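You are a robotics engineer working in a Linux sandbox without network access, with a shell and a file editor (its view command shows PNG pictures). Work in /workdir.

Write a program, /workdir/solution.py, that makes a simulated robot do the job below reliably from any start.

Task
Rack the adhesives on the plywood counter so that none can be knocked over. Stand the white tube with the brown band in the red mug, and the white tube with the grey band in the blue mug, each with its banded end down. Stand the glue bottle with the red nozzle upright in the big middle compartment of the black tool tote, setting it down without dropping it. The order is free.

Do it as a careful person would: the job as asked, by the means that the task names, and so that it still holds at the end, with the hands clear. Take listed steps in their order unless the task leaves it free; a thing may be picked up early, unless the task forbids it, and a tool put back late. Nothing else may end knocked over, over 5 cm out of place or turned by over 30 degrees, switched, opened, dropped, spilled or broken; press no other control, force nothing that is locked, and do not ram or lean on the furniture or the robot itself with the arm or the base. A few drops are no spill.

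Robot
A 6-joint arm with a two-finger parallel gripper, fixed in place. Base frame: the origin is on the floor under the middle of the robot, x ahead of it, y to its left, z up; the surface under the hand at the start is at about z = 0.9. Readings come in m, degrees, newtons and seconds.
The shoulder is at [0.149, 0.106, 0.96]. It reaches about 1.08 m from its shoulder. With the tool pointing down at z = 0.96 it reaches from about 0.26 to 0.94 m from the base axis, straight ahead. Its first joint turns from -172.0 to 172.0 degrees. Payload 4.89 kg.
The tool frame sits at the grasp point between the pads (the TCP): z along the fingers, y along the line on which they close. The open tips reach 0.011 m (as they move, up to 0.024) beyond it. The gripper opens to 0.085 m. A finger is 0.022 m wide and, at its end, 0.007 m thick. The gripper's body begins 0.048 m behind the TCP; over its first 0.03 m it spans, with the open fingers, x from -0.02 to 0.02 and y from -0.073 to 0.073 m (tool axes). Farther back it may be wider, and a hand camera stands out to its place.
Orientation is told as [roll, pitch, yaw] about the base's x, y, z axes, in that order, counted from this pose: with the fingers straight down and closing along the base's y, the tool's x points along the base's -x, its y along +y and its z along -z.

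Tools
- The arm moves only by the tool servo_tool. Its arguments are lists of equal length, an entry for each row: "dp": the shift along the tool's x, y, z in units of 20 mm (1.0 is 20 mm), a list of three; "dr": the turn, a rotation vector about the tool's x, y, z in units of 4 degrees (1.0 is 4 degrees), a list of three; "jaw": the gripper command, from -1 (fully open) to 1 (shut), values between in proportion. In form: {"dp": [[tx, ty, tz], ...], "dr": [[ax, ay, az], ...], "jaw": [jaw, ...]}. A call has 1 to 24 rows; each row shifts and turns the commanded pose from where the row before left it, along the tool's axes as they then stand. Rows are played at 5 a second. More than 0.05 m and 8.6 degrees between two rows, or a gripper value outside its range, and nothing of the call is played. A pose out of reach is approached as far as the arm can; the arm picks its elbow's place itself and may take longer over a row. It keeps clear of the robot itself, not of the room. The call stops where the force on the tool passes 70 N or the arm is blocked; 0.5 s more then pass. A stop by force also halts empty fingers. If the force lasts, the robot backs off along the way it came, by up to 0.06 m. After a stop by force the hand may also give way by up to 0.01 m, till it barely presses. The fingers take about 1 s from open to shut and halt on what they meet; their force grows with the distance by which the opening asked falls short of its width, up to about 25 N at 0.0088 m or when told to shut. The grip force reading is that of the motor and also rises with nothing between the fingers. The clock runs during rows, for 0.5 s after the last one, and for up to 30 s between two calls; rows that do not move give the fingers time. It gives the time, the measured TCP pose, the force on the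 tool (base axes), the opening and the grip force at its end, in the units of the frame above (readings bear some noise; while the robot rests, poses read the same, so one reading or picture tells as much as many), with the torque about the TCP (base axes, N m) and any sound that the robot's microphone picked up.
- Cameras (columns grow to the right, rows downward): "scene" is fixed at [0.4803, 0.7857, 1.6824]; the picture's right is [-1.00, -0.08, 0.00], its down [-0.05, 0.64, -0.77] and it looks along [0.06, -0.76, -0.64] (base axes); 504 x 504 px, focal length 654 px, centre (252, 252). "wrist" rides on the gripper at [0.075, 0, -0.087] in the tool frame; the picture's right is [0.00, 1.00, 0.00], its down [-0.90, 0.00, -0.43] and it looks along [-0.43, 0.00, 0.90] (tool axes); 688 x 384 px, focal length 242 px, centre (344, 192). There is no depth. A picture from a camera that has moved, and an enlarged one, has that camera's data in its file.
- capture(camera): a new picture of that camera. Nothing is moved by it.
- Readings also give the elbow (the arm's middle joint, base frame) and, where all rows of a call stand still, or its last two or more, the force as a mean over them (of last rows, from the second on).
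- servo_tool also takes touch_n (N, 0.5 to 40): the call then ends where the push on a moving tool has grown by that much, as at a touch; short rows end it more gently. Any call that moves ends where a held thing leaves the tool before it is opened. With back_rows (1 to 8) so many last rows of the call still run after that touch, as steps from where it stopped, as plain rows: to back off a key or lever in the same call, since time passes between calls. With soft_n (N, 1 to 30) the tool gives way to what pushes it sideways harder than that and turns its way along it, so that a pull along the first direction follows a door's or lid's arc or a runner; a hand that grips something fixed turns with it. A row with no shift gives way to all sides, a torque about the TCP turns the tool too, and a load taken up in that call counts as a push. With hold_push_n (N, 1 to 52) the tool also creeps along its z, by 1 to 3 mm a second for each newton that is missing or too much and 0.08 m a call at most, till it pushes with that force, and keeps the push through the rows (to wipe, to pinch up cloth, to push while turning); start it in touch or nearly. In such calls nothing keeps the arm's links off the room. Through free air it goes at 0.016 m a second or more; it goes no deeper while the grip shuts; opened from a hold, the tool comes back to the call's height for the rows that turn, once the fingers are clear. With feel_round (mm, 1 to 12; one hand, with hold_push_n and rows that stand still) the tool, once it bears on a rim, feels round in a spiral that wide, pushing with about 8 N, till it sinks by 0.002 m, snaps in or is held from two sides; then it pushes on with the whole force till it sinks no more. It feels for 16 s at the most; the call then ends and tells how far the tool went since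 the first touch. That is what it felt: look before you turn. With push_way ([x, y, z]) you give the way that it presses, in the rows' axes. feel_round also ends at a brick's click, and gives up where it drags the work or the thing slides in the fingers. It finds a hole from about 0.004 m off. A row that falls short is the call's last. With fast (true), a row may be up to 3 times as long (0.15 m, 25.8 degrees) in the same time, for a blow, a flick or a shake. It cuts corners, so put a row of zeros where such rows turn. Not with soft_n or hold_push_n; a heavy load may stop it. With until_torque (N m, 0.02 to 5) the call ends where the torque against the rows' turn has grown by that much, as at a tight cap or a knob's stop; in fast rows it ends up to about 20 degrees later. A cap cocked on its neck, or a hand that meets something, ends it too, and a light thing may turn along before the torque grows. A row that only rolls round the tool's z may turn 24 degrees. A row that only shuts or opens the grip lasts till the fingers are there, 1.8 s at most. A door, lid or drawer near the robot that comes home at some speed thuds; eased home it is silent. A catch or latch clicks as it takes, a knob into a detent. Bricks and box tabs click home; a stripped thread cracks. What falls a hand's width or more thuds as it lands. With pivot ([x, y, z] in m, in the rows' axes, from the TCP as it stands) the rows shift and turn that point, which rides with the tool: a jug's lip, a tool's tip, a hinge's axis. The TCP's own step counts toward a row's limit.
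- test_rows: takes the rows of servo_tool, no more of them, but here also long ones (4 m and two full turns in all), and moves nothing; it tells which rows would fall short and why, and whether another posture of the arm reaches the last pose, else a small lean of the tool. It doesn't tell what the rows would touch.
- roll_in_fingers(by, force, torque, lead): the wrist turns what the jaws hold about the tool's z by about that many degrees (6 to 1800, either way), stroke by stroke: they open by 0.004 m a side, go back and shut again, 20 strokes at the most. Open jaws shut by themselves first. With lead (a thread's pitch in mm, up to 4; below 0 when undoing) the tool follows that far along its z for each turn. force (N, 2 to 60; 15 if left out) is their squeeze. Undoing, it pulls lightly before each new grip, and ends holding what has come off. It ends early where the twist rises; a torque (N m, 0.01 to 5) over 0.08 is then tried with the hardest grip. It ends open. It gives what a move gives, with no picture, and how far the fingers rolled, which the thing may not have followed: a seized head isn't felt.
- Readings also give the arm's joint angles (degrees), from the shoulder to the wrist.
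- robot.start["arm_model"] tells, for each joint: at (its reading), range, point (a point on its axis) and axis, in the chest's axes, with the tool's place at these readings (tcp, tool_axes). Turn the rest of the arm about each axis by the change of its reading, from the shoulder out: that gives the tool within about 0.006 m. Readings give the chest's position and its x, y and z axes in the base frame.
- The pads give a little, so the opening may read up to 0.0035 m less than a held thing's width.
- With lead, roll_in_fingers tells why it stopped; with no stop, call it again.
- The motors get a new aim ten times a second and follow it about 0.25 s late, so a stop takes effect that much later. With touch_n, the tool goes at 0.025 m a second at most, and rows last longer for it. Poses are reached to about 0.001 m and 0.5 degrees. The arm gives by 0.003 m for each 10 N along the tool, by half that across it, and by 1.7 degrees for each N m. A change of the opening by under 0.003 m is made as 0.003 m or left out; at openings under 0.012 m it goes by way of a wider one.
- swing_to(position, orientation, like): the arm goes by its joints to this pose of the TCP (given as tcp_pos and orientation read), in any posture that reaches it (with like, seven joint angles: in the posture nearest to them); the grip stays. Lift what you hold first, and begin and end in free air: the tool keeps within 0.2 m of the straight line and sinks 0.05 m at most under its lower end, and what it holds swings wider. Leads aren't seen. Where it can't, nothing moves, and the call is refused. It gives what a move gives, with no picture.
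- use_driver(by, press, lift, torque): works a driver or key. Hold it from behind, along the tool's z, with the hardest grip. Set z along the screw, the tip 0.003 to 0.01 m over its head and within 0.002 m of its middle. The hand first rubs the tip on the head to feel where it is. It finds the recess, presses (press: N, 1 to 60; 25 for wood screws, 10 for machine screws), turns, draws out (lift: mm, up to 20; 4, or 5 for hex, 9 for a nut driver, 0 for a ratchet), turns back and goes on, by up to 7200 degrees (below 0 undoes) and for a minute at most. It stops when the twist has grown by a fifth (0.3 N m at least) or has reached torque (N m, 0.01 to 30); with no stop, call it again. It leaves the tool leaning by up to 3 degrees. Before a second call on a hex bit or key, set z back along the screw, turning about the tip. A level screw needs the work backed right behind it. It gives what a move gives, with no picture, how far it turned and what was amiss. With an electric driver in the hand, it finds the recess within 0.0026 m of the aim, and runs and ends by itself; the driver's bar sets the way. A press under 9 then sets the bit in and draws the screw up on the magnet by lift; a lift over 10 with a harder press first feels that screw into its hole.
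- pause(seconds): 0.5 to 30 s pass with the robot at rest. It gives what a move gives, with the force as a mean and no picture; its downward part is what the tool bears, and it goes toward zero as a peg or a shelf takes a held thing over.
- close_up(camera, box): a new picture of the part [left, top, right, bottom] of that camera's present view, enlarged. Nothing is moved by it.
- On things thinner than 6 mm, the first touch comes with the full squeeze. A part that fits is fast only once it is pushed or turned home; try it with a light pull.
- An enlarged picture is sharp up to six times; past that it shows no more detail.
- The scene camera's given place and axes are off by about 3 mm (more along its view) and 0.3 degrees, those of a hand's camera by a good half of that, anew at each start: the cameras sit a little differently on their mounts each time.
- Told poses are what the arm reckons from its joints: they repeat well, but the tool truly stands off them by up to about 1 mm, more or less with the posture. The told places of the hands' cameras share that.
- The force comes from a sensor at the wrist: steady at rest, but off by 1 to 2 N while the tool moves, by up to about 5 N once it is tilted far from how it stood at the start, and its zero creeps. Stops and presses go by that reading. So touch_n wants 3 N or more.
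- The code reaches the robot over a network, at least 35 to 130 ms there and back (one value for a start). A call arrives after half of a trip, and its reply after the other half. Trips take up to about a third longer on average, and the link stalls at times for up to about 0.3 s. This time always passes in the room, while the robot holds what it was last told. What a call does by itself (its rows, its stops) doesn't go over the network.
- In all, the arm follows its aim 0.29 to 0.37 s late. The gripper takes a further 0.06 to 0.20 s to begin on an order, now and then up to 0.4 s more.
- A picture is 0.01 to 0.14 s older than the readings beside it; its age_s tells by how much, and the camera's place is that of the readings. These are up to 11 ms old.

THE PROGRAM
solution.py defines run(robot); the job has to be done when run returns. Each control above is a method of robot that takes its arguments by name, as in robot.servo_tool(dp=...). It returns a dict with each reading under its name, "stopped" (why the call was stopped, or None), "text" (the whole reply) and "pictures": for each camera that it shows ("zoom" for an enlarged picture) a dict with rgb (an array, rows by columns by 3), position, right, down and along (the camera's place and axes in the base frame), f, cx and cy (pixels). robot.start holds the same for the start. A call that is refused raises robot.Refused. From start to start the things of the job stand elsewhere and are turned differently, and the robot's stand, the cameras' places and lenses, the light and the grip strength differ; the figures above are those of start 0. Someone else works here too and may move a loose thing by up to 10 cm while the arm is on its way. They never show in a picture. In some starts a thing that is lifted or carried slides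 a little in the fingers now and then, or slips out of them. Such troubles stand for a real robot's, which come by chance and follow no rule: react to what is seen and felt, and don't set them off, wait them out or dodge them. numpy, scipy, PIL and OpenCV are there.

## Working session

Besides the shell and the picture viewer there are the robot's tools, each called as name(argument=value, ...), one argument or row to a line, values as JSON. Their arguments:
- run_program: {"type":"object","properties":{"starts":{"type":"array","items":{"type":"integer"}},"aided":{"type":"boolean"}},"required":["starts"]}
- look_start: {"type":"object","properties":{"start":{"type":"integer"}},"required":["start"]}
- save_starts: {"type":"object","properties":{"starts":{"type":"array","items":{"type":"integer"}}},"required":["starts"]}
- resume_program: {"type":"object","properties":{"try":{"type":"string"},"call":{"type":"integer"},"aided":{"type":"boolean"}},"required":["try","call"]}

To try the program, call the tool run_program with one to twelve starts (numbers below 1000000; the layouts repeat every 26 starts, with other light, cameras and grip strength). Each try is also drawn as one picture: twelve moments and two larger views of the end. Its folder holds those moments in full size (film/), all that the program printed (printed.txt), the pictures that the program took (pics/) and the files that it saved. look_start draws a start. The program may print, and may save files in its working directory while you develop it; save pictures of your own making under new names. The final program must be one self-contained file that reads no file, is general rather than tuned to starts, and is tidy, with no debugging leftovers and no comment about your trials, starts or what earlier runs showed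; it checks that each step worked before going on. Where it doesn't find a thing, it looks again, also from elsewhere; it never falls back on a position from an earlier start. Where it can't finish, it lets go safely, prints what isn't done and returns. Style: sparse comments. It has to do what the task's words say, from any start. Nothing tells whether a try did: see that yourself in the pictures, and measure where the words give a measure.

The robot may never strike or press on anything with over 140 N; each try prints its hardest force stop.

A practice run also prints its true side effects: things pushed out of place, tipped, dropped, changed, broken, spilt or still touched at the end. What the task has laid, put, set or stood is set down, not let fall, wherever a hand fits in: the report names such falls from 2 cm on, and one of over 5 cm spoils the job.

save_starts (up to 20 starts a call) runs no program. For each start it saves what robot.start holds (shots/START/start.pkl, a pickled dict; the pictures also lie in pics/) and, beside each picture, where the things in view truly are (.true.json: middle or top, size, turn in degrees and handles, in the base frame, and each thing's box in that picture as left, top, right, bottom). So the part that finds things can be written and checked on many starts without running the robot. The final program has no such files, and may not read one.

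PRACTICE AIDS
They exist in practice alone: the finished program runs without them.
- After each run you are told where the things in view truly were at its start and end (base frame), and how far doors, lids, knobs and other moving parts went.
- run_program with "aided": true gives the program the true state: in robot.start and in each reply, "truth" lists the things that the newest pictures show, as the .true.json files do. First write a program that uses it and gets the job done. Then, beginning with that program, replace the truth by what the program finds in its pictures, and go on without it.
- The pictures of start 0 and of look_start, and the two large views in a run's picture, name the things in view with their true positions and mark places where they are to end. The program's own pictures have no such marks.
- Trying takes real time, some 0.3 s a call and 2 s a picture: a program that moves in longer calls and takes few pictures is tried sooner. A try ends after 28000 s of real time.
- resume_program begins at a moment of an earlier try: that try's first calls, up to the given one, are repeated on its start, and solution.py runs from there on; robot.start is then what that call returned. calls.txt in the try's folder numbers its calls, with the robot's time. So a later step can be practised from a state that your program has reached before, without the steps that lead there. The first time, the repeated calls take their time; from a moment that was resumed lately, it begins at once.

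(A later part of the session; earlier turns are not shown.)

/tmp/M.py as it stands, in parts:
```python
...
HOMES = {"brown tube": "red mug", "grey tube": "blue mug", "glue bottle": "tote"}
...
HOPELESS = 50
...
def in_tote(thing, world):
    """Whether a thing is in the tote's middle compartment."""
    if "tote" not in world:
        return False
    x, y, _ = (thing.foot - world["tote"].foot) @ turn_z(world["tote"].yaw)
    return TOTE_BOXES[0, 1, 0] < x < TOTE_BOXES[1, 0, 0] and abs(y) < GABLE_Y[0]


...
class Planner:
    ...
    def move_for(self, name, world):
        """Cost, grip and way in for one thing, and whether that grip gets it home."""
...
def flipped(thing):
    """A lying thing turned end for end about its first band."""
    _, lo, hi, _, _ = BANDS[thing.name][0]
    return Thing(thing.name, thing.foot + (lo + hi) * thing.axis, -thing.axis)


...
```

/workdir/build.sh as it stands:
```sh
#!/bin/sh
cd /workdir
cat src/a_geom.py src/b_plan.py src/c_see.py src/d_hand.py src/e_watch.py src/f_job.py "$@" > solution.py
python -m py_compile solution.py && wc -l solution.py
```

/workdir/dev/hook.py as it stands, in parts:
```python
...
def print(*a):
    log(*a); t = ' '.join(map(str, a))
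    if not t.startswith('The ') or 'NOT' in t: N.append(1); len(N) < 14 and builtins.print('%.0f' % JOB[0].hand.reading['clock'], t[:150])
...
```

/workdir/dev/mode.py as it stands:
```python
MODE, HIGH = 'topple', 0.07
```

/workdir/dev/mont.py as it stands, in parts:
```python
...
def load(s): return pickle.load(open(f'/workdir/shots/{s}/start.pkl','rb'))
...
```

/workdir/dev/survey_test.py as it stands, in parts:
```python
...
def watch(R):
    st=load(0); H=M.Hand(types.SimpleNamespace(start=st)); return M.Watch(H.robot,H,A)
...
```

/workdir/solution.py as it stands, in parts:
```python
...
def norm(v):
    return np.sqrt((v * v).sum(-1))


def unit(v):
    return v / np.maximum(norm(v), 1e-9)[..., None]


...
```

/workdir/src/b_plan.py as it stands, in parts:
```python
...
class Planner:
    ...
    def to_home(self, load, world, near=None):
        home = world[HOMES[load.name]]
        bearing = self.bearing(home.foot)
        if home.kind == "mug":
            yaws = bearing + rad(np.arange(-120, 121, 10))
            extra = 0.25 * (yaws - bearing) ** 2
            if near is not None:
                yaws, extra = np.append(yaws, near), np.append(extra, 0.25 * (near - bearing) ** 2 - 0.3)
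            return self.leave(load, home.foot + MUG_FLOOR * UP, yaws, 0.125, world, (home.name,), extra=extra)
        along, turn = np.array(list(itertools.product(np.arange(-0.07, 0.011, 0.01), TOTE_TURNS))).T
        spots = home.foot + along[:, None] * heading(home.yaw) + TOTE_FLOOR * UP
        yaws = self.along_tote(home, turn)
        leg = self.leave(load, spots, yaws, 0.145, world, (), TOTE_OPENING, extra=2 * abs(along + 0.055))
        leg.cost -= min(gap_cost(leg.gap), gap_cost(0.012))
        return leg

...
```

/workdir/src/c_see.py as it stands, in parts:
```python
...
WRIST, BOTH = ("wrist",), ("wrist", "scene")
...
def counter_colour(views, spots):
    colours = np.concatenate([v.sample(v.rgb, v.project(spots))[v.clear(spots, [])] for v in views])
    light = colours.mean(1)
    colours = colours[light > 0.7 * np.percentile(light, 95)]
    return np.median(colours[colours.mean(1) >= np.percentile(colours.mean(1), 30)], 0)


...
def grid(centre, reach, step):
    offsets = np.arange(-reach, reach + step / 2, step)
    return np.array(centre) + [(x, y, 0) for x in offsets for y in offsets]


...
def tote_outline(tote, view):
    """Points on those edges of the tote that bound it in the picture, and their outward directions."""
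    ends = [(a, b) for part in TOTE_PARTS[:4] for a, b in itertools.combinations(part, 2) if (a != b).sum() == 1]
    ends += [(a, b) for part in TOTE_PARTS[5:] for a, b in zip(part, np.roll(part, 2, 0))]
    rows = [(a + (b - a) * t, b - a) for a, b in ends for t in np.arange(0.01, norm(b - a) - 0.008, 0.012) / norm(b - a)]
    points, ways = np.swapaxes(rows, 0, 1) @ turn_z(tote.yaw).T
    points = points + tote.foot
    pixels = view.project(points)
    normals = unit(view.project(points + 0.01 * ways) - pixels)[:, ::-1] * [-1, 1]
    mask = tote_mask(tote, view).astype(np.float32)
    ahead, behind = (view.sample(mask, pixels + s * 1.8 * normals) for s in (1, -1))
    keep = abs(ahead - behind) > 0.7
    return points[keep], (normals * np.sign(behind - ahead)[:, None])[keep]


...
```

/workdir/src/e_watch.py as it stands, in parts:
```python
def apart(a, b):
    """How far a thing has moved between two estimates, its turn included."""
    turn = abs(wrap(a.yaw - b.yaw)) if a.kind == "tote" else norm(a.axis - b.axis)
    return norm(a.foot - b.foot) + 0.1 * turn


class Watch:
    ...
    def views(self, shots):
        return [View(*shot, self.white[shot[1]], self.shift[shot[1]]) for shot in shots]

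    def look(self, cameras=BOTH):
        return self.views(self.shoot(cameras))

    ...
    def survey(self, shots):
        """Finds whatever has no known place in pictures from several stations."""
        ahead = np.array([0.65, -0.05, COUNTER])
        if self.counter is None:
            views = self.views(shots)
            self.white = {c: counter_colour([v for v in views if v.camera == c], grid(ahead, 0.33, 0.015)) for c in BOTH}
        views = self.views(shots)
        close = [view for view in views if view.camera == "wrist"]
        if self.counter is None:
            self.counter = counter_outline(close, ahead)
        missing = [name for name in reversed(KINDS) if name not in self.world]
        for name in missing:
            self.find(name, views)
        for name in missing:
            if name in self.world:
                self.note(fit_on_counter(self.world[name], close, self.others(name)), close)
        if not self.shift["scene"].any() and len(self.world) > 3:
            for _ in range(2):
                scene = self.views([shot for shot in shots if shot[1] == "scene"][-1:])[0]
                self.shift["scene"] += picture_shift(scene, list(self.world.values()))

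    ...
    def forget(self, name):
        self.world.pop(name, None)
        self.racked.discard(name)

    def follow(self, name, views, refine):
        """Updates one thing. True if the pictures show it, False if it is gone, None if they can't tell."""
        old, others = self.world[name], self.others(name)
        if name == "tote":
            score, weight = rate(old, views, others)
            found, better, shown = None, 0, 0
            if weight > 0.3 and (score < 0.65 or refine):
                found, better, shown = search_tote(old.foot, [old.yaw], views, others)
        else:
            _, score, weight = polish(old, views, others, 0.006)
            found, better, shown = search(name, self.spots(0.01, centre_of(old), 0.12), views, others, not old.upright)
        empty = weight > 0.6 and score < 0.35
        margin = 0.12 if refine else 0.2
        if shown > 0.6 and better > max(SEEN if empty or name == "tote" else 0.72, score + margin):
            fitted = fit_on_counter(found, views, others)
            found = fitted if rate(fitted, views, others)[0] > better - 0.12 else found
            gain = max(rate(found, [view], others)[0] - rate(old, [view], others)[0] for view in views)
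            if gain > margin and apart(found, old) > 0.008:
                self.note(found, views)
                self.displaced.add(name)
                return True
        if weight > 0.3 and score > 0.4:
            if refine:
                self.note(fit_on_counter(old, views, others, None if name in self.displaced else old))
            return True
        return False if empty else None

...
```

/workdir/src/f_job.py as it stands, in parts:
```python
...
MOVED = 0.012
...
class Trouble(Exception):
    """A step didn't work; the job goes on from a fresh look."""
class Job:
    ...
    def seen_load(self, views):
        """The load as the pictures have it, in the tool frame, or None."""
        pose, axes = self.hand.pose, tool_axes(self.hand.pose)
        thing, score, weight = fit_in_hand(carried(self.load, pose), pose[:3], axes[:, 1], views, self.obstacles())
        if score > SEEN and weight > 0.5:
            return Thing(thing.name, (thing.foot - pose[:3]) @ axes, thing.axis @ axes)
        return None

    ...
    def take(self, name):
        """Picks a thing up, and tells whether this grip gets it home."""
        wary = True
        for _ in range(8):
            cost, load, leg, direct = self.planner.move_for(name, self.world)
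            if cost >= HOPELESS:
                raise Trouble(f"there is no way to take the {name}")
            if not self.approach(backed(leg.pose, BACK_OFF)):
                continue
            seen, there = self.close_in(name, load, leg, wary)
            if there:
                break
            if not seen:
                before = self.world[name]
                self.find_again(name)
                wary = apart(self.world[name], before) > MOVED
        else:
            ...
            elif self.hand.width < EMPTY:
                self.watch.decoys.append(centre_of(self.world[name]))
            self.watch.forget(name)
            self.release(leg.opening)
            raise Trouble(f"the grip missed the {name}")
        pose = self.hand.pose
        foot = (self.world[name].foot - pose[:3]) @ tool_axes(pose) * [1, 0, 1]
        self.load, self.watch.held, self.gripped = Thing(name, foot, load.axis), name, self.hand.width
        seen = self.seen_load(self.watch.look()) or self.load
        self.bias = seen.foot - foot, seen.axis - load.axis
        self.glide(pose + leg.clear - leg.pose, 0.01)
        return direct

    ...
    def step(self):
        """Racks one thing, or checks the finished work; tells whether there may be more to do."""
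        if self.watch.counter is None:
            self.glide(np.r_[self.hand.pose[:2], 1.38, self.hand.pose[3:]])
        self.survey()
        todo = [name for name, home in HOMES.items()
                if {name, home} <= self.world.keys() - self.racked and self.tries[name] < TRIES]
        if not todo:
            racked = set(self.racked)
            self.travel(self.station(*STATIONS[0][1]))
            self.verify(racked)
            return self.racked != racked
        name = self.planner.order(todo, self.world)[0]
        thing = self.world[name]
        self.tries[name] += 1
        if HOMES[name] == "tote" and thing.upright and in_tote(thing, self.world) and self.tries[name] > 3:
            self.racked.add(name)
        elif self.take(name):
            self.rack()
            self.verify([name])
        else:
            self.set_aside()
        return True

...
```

View /workdir/runs/019_start25/film.png

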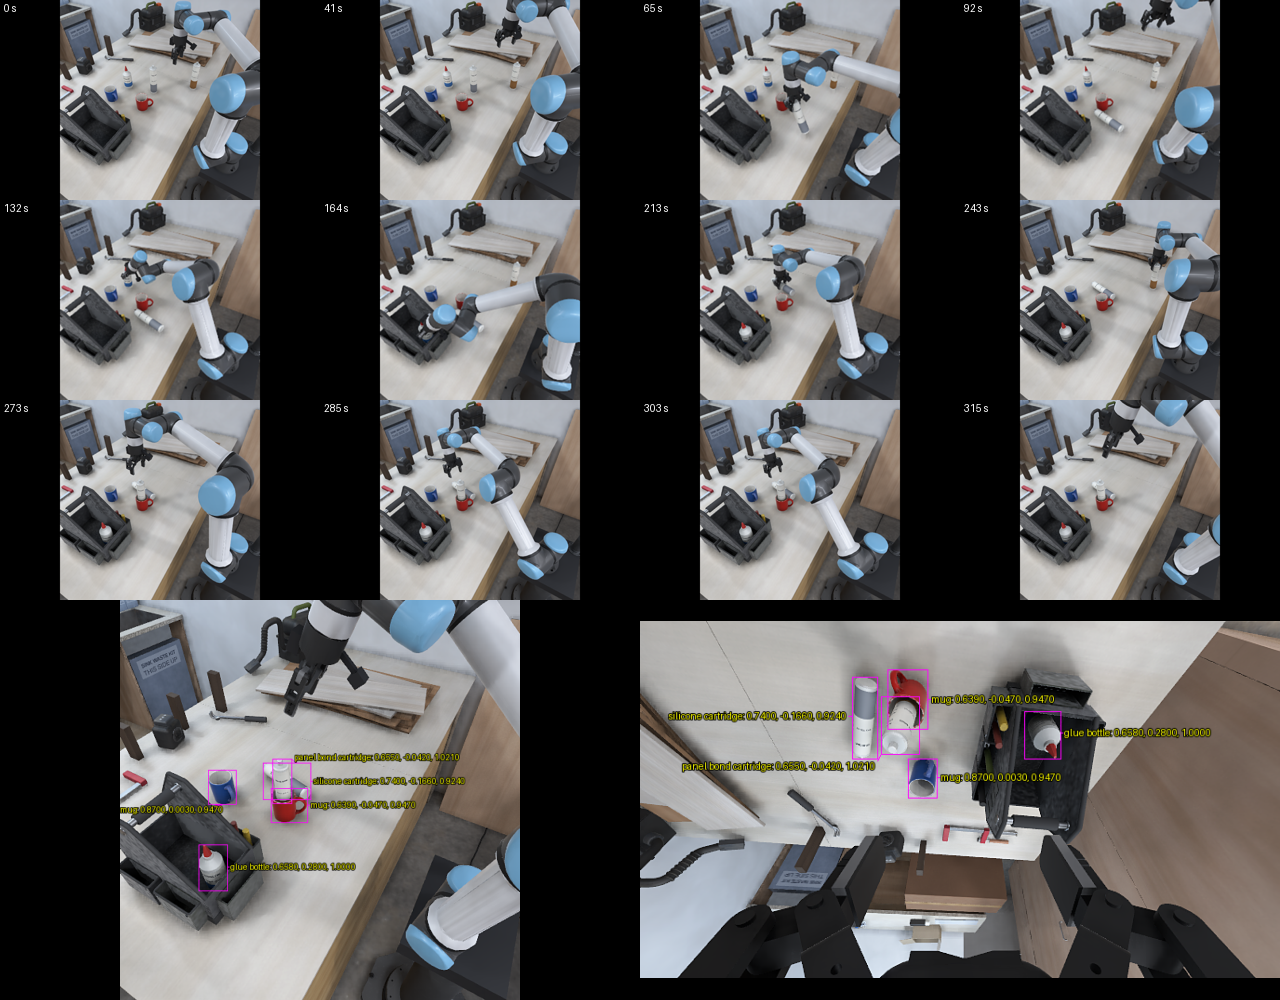

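```bash
cd /workdir; grep -h -A2 "grip (0,)" runs/01[3-8]*/log.txt | grep seen_load | python -c "
import sys,re,numpy as np
v=[];none=0
for l in sys.stdin:
    if 'None' in l: none+=1; continue
    x=[float(t) for t in re.findall(r'-?\d+\.\d*(?:e-?\d+)?',l.split('seen_load')[1])]; v.append(np.hypot(x[0],x[2])+100*np.radians(abs(x[3])))
print(none,len(v),np.percentile(v,[50,90,97,100]))"
python - <<'EOF'
def sub(path, old, new, count=1):
    s = open(path).read()
    assert s.count(old) >= 1, (path, old)
    open(path, 'w').write(s.replace(old, new, count))
p='/workdir/src/f_job.py'
sub(p, """        seen = self.seen_load(self.watch.look()) or self.load
        self.bias = seen.foot - foot, seen.axis - load.axis
""", """        sight = self.seen_load(self.watch.look())
        if not sight or apart(sight, self.load) > MOVED:
            sight = self.load
        self.bias = sight.foot - foot, sight.axis - load.axis
""")
sub(p, """            if cost >= HOPELESS:
                raise Trouble(f"there is no way to take the {name}")
""", """            if cost >= HOPELESS:
                self.watch.forget(name)
                raise Trouble(f"there is no way to take the {name}")
""")
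sub(p, """        if HOMES[name] == "tote" and thing.upright and in_tote(thing, self.world) and self.tries[name] > 3:
""", """        landed = HOMES[name] == "tote" and thing.upright and in_tote(thing, self.world)
        if landed and (self.tries[name] > 3 or self.planner.move_for(name, self.world)[0] >= HOPELESS):
""")
sub('/workdir/src/e_watch.py', """not old.upright)
""", """not old.upright)
            if found and found.kind == "tube" and found.axis @ old.axis < 0:
                found = flipped(found)
""")
EOF
./build.sh dev/hook.py dev/fault_slip.py dev/mode.py
```

```text
5 128 [ 3.13571354  4.93102065  5.906171   15.03344795]
1649 solution.py
```

run_program(
  starts=[14,25,1,5],
  aided=true,
)

```text
start 14: the program ran to its end; ended at 277 s after 182 calls; force stops 0; side effects: none; picture: runs/020_start14/film.png
truly, at the start (base frame, m): panel bond cartridge middle [0.665, -0.167, 1.014], turned 157.0 degrees; mug middle [0.577, 0.19, 0.947], turned -176.0 degrees; silicone cartridge middle [0.524, -0.05, 1.014], turned 60.0 degrees; mug middle [0.827, 0.24, 0.947], turned 80.0 degrees; glue bottle middle [1.007, -0.041, 0.992], turned 0.0 degrees; tool tote top [0.655, 0.479, 0.908], turned 0.0 degrees; nut driver middle [0.58, 0.369, 0.983], turned 0.0 degrees; nut driver middle [0.62, 0.369, 0.987], turned 0.0 degrees; nut driver middle [0.7, 0.369, 0.991], turned 0.0 degrees; tool tote middle [0.675, 0.479, 1.042], turned 0.0 degrees; nut driver middle [0.795, 0.369, 0.995], turned 0.0 degrees
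truly, at the end (base frame, m): panel bond cartridge middle [0.596, 0.192, 1.021], turned 128.0 degrees; mug middle [0.577, 0.19, 0.947], turned -176.0 degrees; silicone cartridge middle [0.822, 0.22, 1.021], turned 83.0 degrees; mug middle [0.827, 0.24, 0.947], turned 80.0 degrees; glue bottle middle [0.607, 0.478, 1.0], turned 3.0 degrees; tool tote top [0.655, 0.479, 0.908], turned 0.0 degrees
DROP topple brown tube h 0.024; 66 Starting over: the brown tube slipped.
242 lookout red mug

start 25: the program ran to its end; ended at 363 s after 221 calls; force stops 0; side effects: none; picture: runs/020_start25/film.png
truly, at the start (base frame, m): panel bond cartridge middle [0.435, -0.4, 1.014], turned 172.0 degrees; mug middle [0.639, -0.047, 0.947], turned -157.0 degrees; silicone cartridge middle [0.672, -0.215, 1.014], turned -131.0 degrees; mug middle [0.87, 0.003, 0.947], turned 161.0 degrees; glue bottle middle [0.869, -0.168, 0.992], turned -157.0 degrees; tool tote top [0.705, 0.279, 0.908], turned 0.0 degrees
truly, at the end (base frame, m): panel bond cartridge middle [0.655, -0.042, 1.021], turned -145.0 degrees; mug middle [0.639, -0.047, 0.947], turned -157.0 degrees; silicone cartridge middle [0.884, -0.003, 1.021], turned -79.0 degrees; mug middle [0.87, 0.003, 0.947], turned 161.0 degrees; glue bottle middle [0.657, 0.28, 1.0], turned -145.0 degrees; tool tote top [0.705, 0.279, 0.908], turned 0.0 degrees
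DROP topple grey tube h 0.025; 74 Starting over: the grey tube slipped.
283 set aside grey tube
314 set aside grey tube

start 1: the program ran to its end; ended at 281 s after 182 calls; force stops 0; side effects: none; picture: runs/020_start1/film.png
truly, at the start (base frame, m): panel bond cartridge middle [0.521, -0.184, 1.014], turned -99.0 degrees; mug middle [0.61, 0.014, 0.947], turned 174.0 degrees; silicone cartridge middle [0.649, -0.326, 1.014], turned -29.0 degrees; mug middle [0.818, 0.127, 0.947], turned -137.0 degrees; glue bottle middle [0.966, 0.167, 0.992], turned -46.0 degrees; tool tote top [0.755, 0.379, 0.908], turned 0.0 degrees
truly, at the end (base frame, m): panel bond cartridge middle [0.627, 0.015, 1.021], turned -77.0 degrees; mug middle [0.61, 0.014, 0.947], turned 174.0 degrees; silicone cartridge middle [0.829, 0.14, 1.021], turned 10.0 degrees; mug middle [0.818, 0.127, 0.947], turned -137.0 degrees; glue bottle middle [0.705, 0.382, 1.0], turned -87.0 degrees; tool tote top [0.755, 0.379, 0.908], turned 0.0 degrees
truly, parts that move: first clamp jaw slides from 0 (shut) to 70 (open) mm: 0 at the start, 0 to 0 on the way, 0 at the end; first clamp pad slides from 0 (shut) to 12 (open) mm: 0 at the start, 0 to 0 on the way, 0 at the end
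DROP topple brown tube h 0.024; 135 Starting over: the brown tube slipped.
242 lookout red mug

start 5: the program ran to its end; ended at 299 s after 199 calls; force stops 0; side effects: none; picture: runs/020_start5/film.png
truly, at the start (base frame, m): panel bond cartridge middle [0.47, -0.253, 1.014], turned -116.0 degrees; mug middle [0.459, -0.082, 0.947], turned 138.0 degrees; silicone cartridge middle [0.759, 0.022, 1.014], turned -136.0 degrees; mug middle [0.895, -0.073, 0.947], turned 125.0 degrees; glue bottle middle [1.03, -0.193, 0.992], turned -154.0 degrees
truly, at the end (base frame, m): panel bond cartridge middle [0.477, -0.094, 1.021], turned -91.0 degrees; mug middle [0.459, -0.082, 0.947], turned 138.0 degrees; silicone cartridge middle [0.902, -0.087, 1.021], turned -143.0 degrees; mug middle [0.895, -0.073, 0.947], turned 125.0 degrees; glue bottle middle [0.758, 0.327, 1.0], turned -143.0 degrees
DROP topple brown tube h 0.026; 137 Starting over: the brown tube slipped.
192 lookout blue mug
241 lookout brown tube
262 lookout red mug
```

```bash
cd /workdir; python - <<'EOF'
def sub(path, old, new, count=1):
    s = open(path).read()
    assert s.count(old) >= 1, (path, old)
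    open(path, 'w').write(s.replace(old, new, count))
sub('src/b_plan.py', """        bearing = self.bearing(home.foot)
        if home.kind == "mug":
""", """        if home.kind == "mug":
            bearing = self.bearing(home.foot)
""")
EOF
./build.sh; python -m pyflakes solution.py 2>&1 | head; awk 'length>120{print FILENAME": "FNR": "length}' solution.py; python - <<'EOF'
import ast,re
s=open('/workdir/solution.py').read(); t=ast.parse(s)
names=set()
for n in ast.walk(t):
    if isinstance(n,(ast.FunctionDef,ast.ClassDef)): names.add(n.name)
    if isinstance(n,ast.Name) and isinstance(n.ctx,ast.Store): names.add(n.id)
    if isinstance(n,ast.Attribute) and isinstance(n.ctx,ast.Store): names.add(n.attr)
    if isinstance(n,ast.arg): names.add(n.arg)
print([n for n in names if len(re.findall(r'\b'+n+r'\b',s))<2])
for f in ast.walk(t):
    if isinstance(f,ast.FunctionDef):
        st={n.id for n in ast.walk(f) if isinstance(n,ast.Name) and isinstance(n.ctx,ast.Store)}|{a.arg for a in f.args.args}
        ld={n.id for n in ast.walk(f) if isinstance(n,ast.Name) and isinstance(n.ctx,ast.Load)}
        if st-ld-{'_','self'}: print(f.name,st-ld-{'_','self'})
EOF
grep -n "#" solution.py; grep -n -i -E "open\(|truth|pickle|debug" solution.py
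```

```text
1562 solution.py
python3.13: No module named pyflakes
solution.py: 751: 121
solution.py: 1092: 121
['run']
18:# Round things as stacks of (from, to, radius) along their axis.
29:# The tote in its own frame, x from the low end to the handle's end.
41:# The robot's own mast and the head on it: place and radius.
461:# Coloured zones: colour, from, to, radius at either end.
1193:# Two rounds of places to look from: bearing, distance from the arm's base, height and tilt.
```

```bash
cd /workdir; python - <<'EOF'
def sub(path, old, new, count=1):
    s = open(path).read()
    assert s.count(old) >= 1, (path, old)
    open(path, 'w').write(s.replace(old, new, count))
sub('src/c_see.py', """    rows = [(a + (b - a) * t, b - a) for a, b in ends for t in np.arange(0.01, norm(b - a) - 0.008, 0.012) / norm(b - a)]
""", """    rows = [(a + unit(b - a) * t, b - a) for a, b in ends for t in np.arange(0.01, norm(b - a) - 0.008, 0.012)]
""")
sub('src/e_watch.py', """            views = self.views(shots)
            self.white = {c: counter_colour([v for v in views if v.camera == c], grid(ahead, 0.33, 0.015)) for c in BOTH}
""", """            views, spots = self.views(shots), grid(ahead, 0.33, 0.015)
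            self.white = {c: counter_colour([v for v in views if v.camera == c], spots) for c in BOTH}
""")
EOF
./build.sh; cp solution.py dev/final_v2.py; md5sum solution.py
```

```text
1562 solution.py
7324df304020895fa50fdb7396919df0  solution.py
```

run_program(
  starts=[520,521,522,523,524,525,526,527,528,529,530,531],
)

```text
start 520: the program ran to its end; ended at 219 s after 145 calls; force stops 0; side effects: none; picture: runs/021_start520/film.png
truly, at the start (base frame, m): panel bond cartridge middle [0.514, -0.104, 1.014], turned 76.0 degrees; mug middle [0.341, -0.086, 0.947], turned -152.0 degrees; silicone cartridge middle [0.549, -0.207, 1.014], turned -28.0 degrees; mug middle [0.581, 0.153, 0.947], turned -51.0 degrees; glue bottle middle [0.763, -0.203, 0.992], turned -4.0 degrees; tool tote top [0.655, 0.379, 0.908], turned 0.0 degrees
truly, at the end (base frame, m): panel bond cartridge middle [0.358, -0.076, 1.021], turned 74.0 degrees; mug middle [0.341, -0.086, 0.947], turned -152.0 degrees; silicone cartridge middle [0.568, 0.167, 1.021], turned 24.0 degrees; mug middle [0.581, 0.153, 0.947], turned -51.0 degrees; glue bottle middle [0.606, 0.378, 1.0], turned 12.0 degrees; tool tote top [0.655, 0.379, 0.908], turned 0.0 degrees
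The brown tube is in the red mug.
The grey tube is in the blue mug.
The glue bottle is in the tote.

start 521: the program ran to its end; ended at 218 s after 135 calls; force stops 0; side effects: none; picture: runs/021_start521/film.png
truly, at the start (base frame, m): panel bond cartridge middle [0.521, -0.184, 1.014], turned -99.0 degrees; mug middle [0.61, 0.014, 0.947], turned 174.0 degrees; silicone cartridge middle [0.649, -0.326, 1.014], turned -29.0 degrees; mug middle [0.818, 0.127, 0.947], turned -137.0 degrees; glue bottle middle [0.966, 0.167, 0.992], turned -46.0 degrees
truly, at the end (base frame, m): panel bond cartridge middle [0.629, 0.01, 1.021], turned -77.0 degrees; mug middle [0.61, 0.014, 0.947], turned 174.0 degrees; silicone cartridge middle [0.829, 0.138, 1.021], turned 9.0 degrees; mug middle [0.818, 0.127, 0.947], turned -137.0 degrees; glue bottle middle [0.705, 0.376, 1.0], turned -96.0 degrees
truly, parts that move: first clamp jaw slides from 0 (shut) to 70 (open) mm: 0 at the start, 0 to 0 on the way, 0 at the end; first clamp pad slides from 0 (shut) to 12 (open) mm: 0 at the start, 0 to 0 on the way, 0 at the end
The brown tube is in the red mug.
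The grey tube is in the blue mug.
The glue bottle is in the tote.

start 522: the program ran to its end; ended at 211 s after 137 calls; force stops 0; side effects: none; picture: runs/021_start522/film.png
truly, at the start (base frame, m): panel bond cartridge middle [0.339, -0.216, 1.014], turned -26.0 degrees; mug middle [0.385, 0.33, 0.947], turned 77.0 degrees; silicone cartridge middle [0.591, 0.194, 1.014], turned -128.0 degrees; mug middle [0.492, -0.019, 0.947], turned -115.0 degrees; glue bottle middle [1.083, 0.01, 0.992], turned 87.0 degrees; nut driver middle [0.58, 0.369, 0.983], turned 0.0 degrees
truly, at the end (base frame, m): panel bond cartridge middle [0.378, 0.316, 1.021], turned 57.0 degrees; mug middle [0.385, 0.33, 0.947], turned 77.0 degrees; silicone cartridge middle [0.501, -0.005, 1.021], turned -148.0 degrees; mug middle [0.492, -0.019, 0.947], turned -115.0 degrees; glue bottle middle [0.604, 0.476, 1.0], turned 87.0 degrees
The brown tube is in the red mug.
The grey tube is in the blue mug.
The glue bottle is in the tote.

start 523: the program ran to its end; ended at 207 s after 140 calls; force stops 0; side effects: none; picture: runs/021_start523/film.png
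truly, at the start (base frame, m): panel bond cartridge middle [0.694, -0.079, 1.014], turned -47.0 degrees; mug middle [0.362, -0.14, 0.947], turned 87.0 degrees; silicone cartridge middle [0.489, -0.18, 1.014], turned -45.0 degrees; mug middle [0.876, 0.075, 0.947], turned -25.0 degrees; glue bottle middle [1.124, 0.035, 0.992], turned -131.0 degrees
truly, at the end (base frame, m): panel bond cartridge middle [0.362, -0.16, 1.021], turned -68.0 degrees; mug middle [0.362, -0.14, 0.947], turned 87.0 degrees; silicone cartridge middle [0.857, 0.08, 1.021], turned 4.0 degrees; mug middle [0.876, 0.075, 0.947], turned -25.0 degrees; glue bottle middle [0.655, 0.325, 1.0], turned -143.0 degrees; tool tote top [0.705, 0.329, 0.908], turned 0.0 degrees
truly, parts that move: first clamp jaw slides from 0 (shut) to 70 (open) mm: 0 at the start, 0 to 0 on the way, 0 at the end; first clamp pad slides from 0 (shut) to 12 (open) mm: 0 at the start, 0 to 0 on the way, 0 at the end; first clamp handle turns from 0 (shut) to 1080 (open) degrees: 0 at the start, 0 to 0 on the way, 0 at the end
The brown tube is in the red mug.
The grey tube is in the blue mug.
The glue bottle is in the tote.

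start 524: the program ran to its end; ended at 194 s after 131 calls; force stops 0; side effects: none; picture: runs/021_start524/film.png
truly, at the start (base frame, m): panel bond cartridge middle [0.632, -0.038, 1.014], turned -162.0 degrees; mug middle [0.399, -0.104, 0.947], turned -122.0 degrees; silicone cartridge middle [0.522, -0.301, 1.014], turned 120.0 degrees; mug middle [0.719, -0.177, 0.947], turned 98.0 degrees; glue bottle middle [0.759, 0.034, 0.992], turned 94.0 degrees
truly, at the end (base frame, m): panel bond cartridge middle [0.409, -0.092, 1.021], turned -172.0 degrees; mug middle [0.399, -0.104, 0.947], turned -122.0 degrees; silicone cartridge middle [0.721, -0.193, 1.021], turned 137.0 degrees; mug middle [0.719, -0.177, 0.947], turned 98.0 degrees; glue bottle middle [0.604, 0.331, 1.0], turned 111.0 degrees; tool tote top [0.655, 0.329, 0.908], turned 0.0 degrees
The brown tube is in the red mug.
The grey tube is in the blue mug.
The glue bottle is in the tote.

start 525: the program ran to its end; ended at 193 s after 134 calls; force stops 0; side effects: none; picture: runs/021_start525/film.png
truly, at the start (base frame, m): panel bond cartridge middle [0.47, -0.253, 1.014], turned -116.0 degrees; mug middle [0.459, -0.082, 0.947], turned 138.0 degrees; silicone cartridge middle [0.759, 0.022, 1.014], turned -136.0 degrees; mug middle [0.895, -0.073, 0.947], turned 125.0 degrees; glue bottle middle [1.03, -0.193, 0.992], turned -154.0 degrees; tool tote top [0.805, 0.329, 0.908], turned 0.0 degrees
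truly, at the end (base frame, m): panel bond cartridge middle [0.474, -0.092, 1.021], turned -97.0 degrees; mug middle [0.459, -0.082, 0.947], turned 138.0 degrees; silicone cartridge middle [0.904, -0.089, 1.021], turned -143.0 degrees; mug middle [0.895, -0.073, 0.947], turned 125.0 degrees; glue bottle middle [0.758, 0.329, 1.0], turned -144.0 degrees; tool tote top [0.805, 0.329, 0.908], turned 0.0 degrees
The brown tube is in the red mug.
The grey tube is in the blue mug.
The glue bottle is in the tote.

start 526: the program ran to its end; ended at 207 s after 134 calls; force stops 0; side effects: none; picture: runs/021_start526/film.png
truly, at the start (base frame, m): panel bond cartridge middle [0.622, -0.183, 1.014], turned -88.0 degrees; mug middle [0.517, -0.011, 0.947], turned -85.0 degrees; silicone cartridge middle [0.988, -0.12, 1.014], turned -84.0 degrees; mug middle [0.804, 0.002, 0.947], turned 159.0 degrees; glue bottle middle [0.991, -0.05, 0.992], turned 3.0 degrees
truly, at the end (base frame, m): panel bond cartridge middle [0.515, 0.009, 1.021], turned -69.0 degrees; mug middle [0.517, -0.011, 0.947], turned -85.0 degrees; silicone cartridge middle [0.818, -0.003, 1.021], turned -27.0 degrees; mug middle [0.804, 0.002, 0.947], turned 159.0 degrees; glue bottle middle [0.753, 0.281, 1.0], turned -24.0 degrees
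The brown tube is in the red mug.
The grey tube is in the blue mug.
The glue bottle is in the tote.

start 527: the program ran to its end; ended at 209 s after 135 calls; force stops 0; side effects: none; picture: runs/021_start527/film.png
truly, at the start (base frame, m): panel bond cartridge middle [0.466, -0.341, 1.014], turned -154.0 degrees; mug middle [0.486, 0.153, 0.947], turned 60.0 degrees; silicone cartridge middle [0.753, -0.347, 1.014], turned -66.0 degrees; mug middle [0.634, -0.119, 0.947], turned 0.0 degrees; glue bottle middle [0.946, 0.1, 0.992], turned 0.0 degrees
truly, at the end (base frame, m): panel bond cartridge middle [0.477, 0.14, 1.021], turned -96.0 degrees; mug middle [0.486, 0.153, 0.947], turned 60.0 degrees; silicone cartridge middle [0.619, -0.119, 1.021], turned -52.0 degrees; mug middle [0.634, -0.119, 0.947], turned 0.0 degrees; glue bottle middle [0.708, 0.329, 1.0], turned -16.0 degrees; tool tote top [0.755, 0.329, 0.908], turned 0.0 degrees
truly, parts that move: first clamp jaw slides from 0 (shut) to 70 (open) mm: 0 at the start, 0 to 0 on the way, 0 at the end; first clamp pad slides from 0 (shut) to 12 (open) mm: 0 at the start, 0 to 0 on the way, 0 at the end
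The brown tube is in the red mug.
The grey tube is in the blue mug.
The glue bottle is in the tote.

start 528: the program ran to its end; ended at 187 s after 137 calls; force stops 0; side effects: none; picture: runs/021_start528/film.png
truly, at the start (base frame, m): panel bond cartridge middle [0.494, -0.127, 1.014], turned -48.0 degrees; mug middle [0.518, 0.026, 0.947], turned -116.0 degrees; silicone cartridge middle [0.806, -0.271, 1.014], turned -89.0 degrees; mug middle [0.847, -0.114, 0.947], turned 114.0 degrees; glue bottle middle [1.005, 0.06, 0.992], turned -115.0 degrees; tool tote top [0.755, 0.329, 0.908], turned 0.0 degrees
truly, at the end (base frame, m): panel bond cartridge middle [0.527, 0.044, 1.021], turned -27.0 degrees; mug middle [0.518, 0.026, 0.947], turned -116.0 degrees; silicone cartridge middle [0.853, -0.129, 1.021], turned -78.0 degrees; mug middle [0.847, -0.114, 0.947], turned 114.0 degrees; glue bottle middle [0.704, 0.327, 1.0], turned -120.0 degrees; tool tote top [0.755, 0.329, 0.908], turned 0.0 degrees
truly, parts that move: first clamp jaw slides from 0 (shut) to 70 (open) mm: 0 at the start, 0 to 0 on the way, 0 at the end; first clamp pad slides from 0 (shut) to 12 (open) mm: 0 at the start, 0 to 0 on the way, 0 at the end
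The brown tube is in the red mug.
The grey tube is in the blue mug.
The glue bottle is in the tote.

start 529: the program ran to its end; ended at 215 s after 145 calls; force stops 0; side effects: none; picture: runs/021_start529/film.png
truly, at the start (base frame, m): panel bond cartridge middle [0.622, -0.336, 1.014], turned 2.0 degrees; mug middle [0.446, 0.237, 0.947], turned -170.0 degrees; silicone cartridge middle [0.754, 0.001, 1.014], turned -20.0 degrees; mug middle [0.886, -0.131, 0.947], turned -145.0 degrees; glue bottle middle [1.032, -0.115, 0.992], turned -109.0 degrees; tool tote top [0.755, 0.379, 0.908], turned 0.0 degrees
truly, at the end (base frame, m): panel bond cartridge middle [0.464, 0.24, 1.021], turned 64.0 degrees; mug middle [0.446, 0.237, 0.947], turned -170.0 degrees; silicone cartridge middle [0.899, -0.121, 1.021], turned -28.0 degrees; mug middle [0.886, -0.131, 0.947], turned -145.0 degrees; glue bottle middle [0.703, 0.383, 1.0], turned -143.0 degrees
The brown tube is in the red mug.
The grey tube is in the blue mug.
The glue bottle is in the tote.

start 530: the program ran to its end; ended at 201 s after 137 calls; force stops 0; side effects: none; picture: runs/021_start530/film.png
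truly, at the start (base frame, m): panel bond cartridge middle [0.404, 0.046, 1.014], turned 10.0 degrees; mug middle [0.509, -0.138, 0.947], turned -14.0 degrees; silicone cartridge middle [0.769, -0.104, 1.014], turned 162.0 degrees; mug middle [0.726, 0.065, 0.947], turned -104.0 degrees; glue bottle middle [0.918, -0.131, 0.992], turned -145.0 degrees
truly, at the end (base frame, m): panel bond cartridge middle [0.493, -0.133, 1.021], turned -14.0 degrees; mug middle [0.509, -0.138, 0.947], turned -14.0 degrees; silicone cartridge middle [0.73, 0.08, 1.021], turned 177.0 degrees; mug middle [0.726, 0.065, 0.947], turned -104.0 degrees; glue bottle middle [0.708, 0.427, 1.0], turned -136.0 degrees
The brown tube is in the red mug.
The grey tube is in the blue mug.
The glue bottle is in the tote.

start 531: the program ran to its end; ended at 211 s after 143 calls; force stops 0; side effects: none; picture: runs/021_start531/film.png
truly, at the start (base frame, m): panel bond cartridge middle [0.389, -0.165, 1.014], turned -69.0 degrees; mug middle [0.354, 0.016, 0.947], turned -54.0 degrees; silicone cartridge middle [0.815, -0.194, 1.014], turned -154.0 degrees; mug middle [0.895, -0.074, 0.947], turned -16.0 degrees; glue bottle middle [0.717, -0.161, 0.992], turned -124.0 degrees; tool tote top [0.655, 0.379, 0.908], turned 0.0 degrees; nut driver middle [0.58, 0.269, 0.983], turned 0.0 degrees; nut driver middle [0.62, 0.269, 0.987], turned 0.0 degrees; nut driver middle [0.7, 0.269, 0.991], turned 0.0 degrees; tool tote middle [0.675, 0.379, 1.042], turned 0.0 degrees; nut driver middle [0.795, 0.269, 0.995], turned 0.0 degrees
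truly, at the end (base frame, m): panel bond cartridge middle [0.344, 0.031, 1.021], turned -36.0 degrees; mug middle [0.354, 0.016, 0.947], turned -54.0 degrees; silicone cartridge middle [0.878, -0.066, 1.021], turned -144.0 degrees; mug middle [0.895, -0.074, 0.947], turned -16.0 degrees; glue bottle middle [0.607, 0.382, 1.0], turned -110.0 degrees
The brown tube is in the red mug.
The grey tube is in the blue mug.
The glue bottle is in the tote.
```

```bash
cd /workdir; ls runs/021_start520/film | tail -5; cat > dev/ends.py <<'EOF'
import sys,glob,cv2,numpy as np
T=[]
for d in sorted(sum((glob.glob('/workdir/runs/'+p) for p in sys.argv[1:]),[])):
    im=cv2.imread(sorted(glob.glob(d+'/pics/*scene.png'))[-1]); im=cv2.resize(im,(330,330),interpolation=cv2.INTER_AREA)
    cv2.putText(im,d.split('start')[-1],(4,18),0,.6,(0,255,255),2); T.append(im)
while len(T)%4: T.append(0*T[0])
cv2.imwrite('/workdir/dev/a.png',np.vstack([np.hstack(T[k:k+4]) for k in range(0,len(T),4)]))
EOF
python dev/ends.py '021*'
```

```text
07_133s.png
08_153s.png
09_171s.png
10_204s.png
11_219s.png
```

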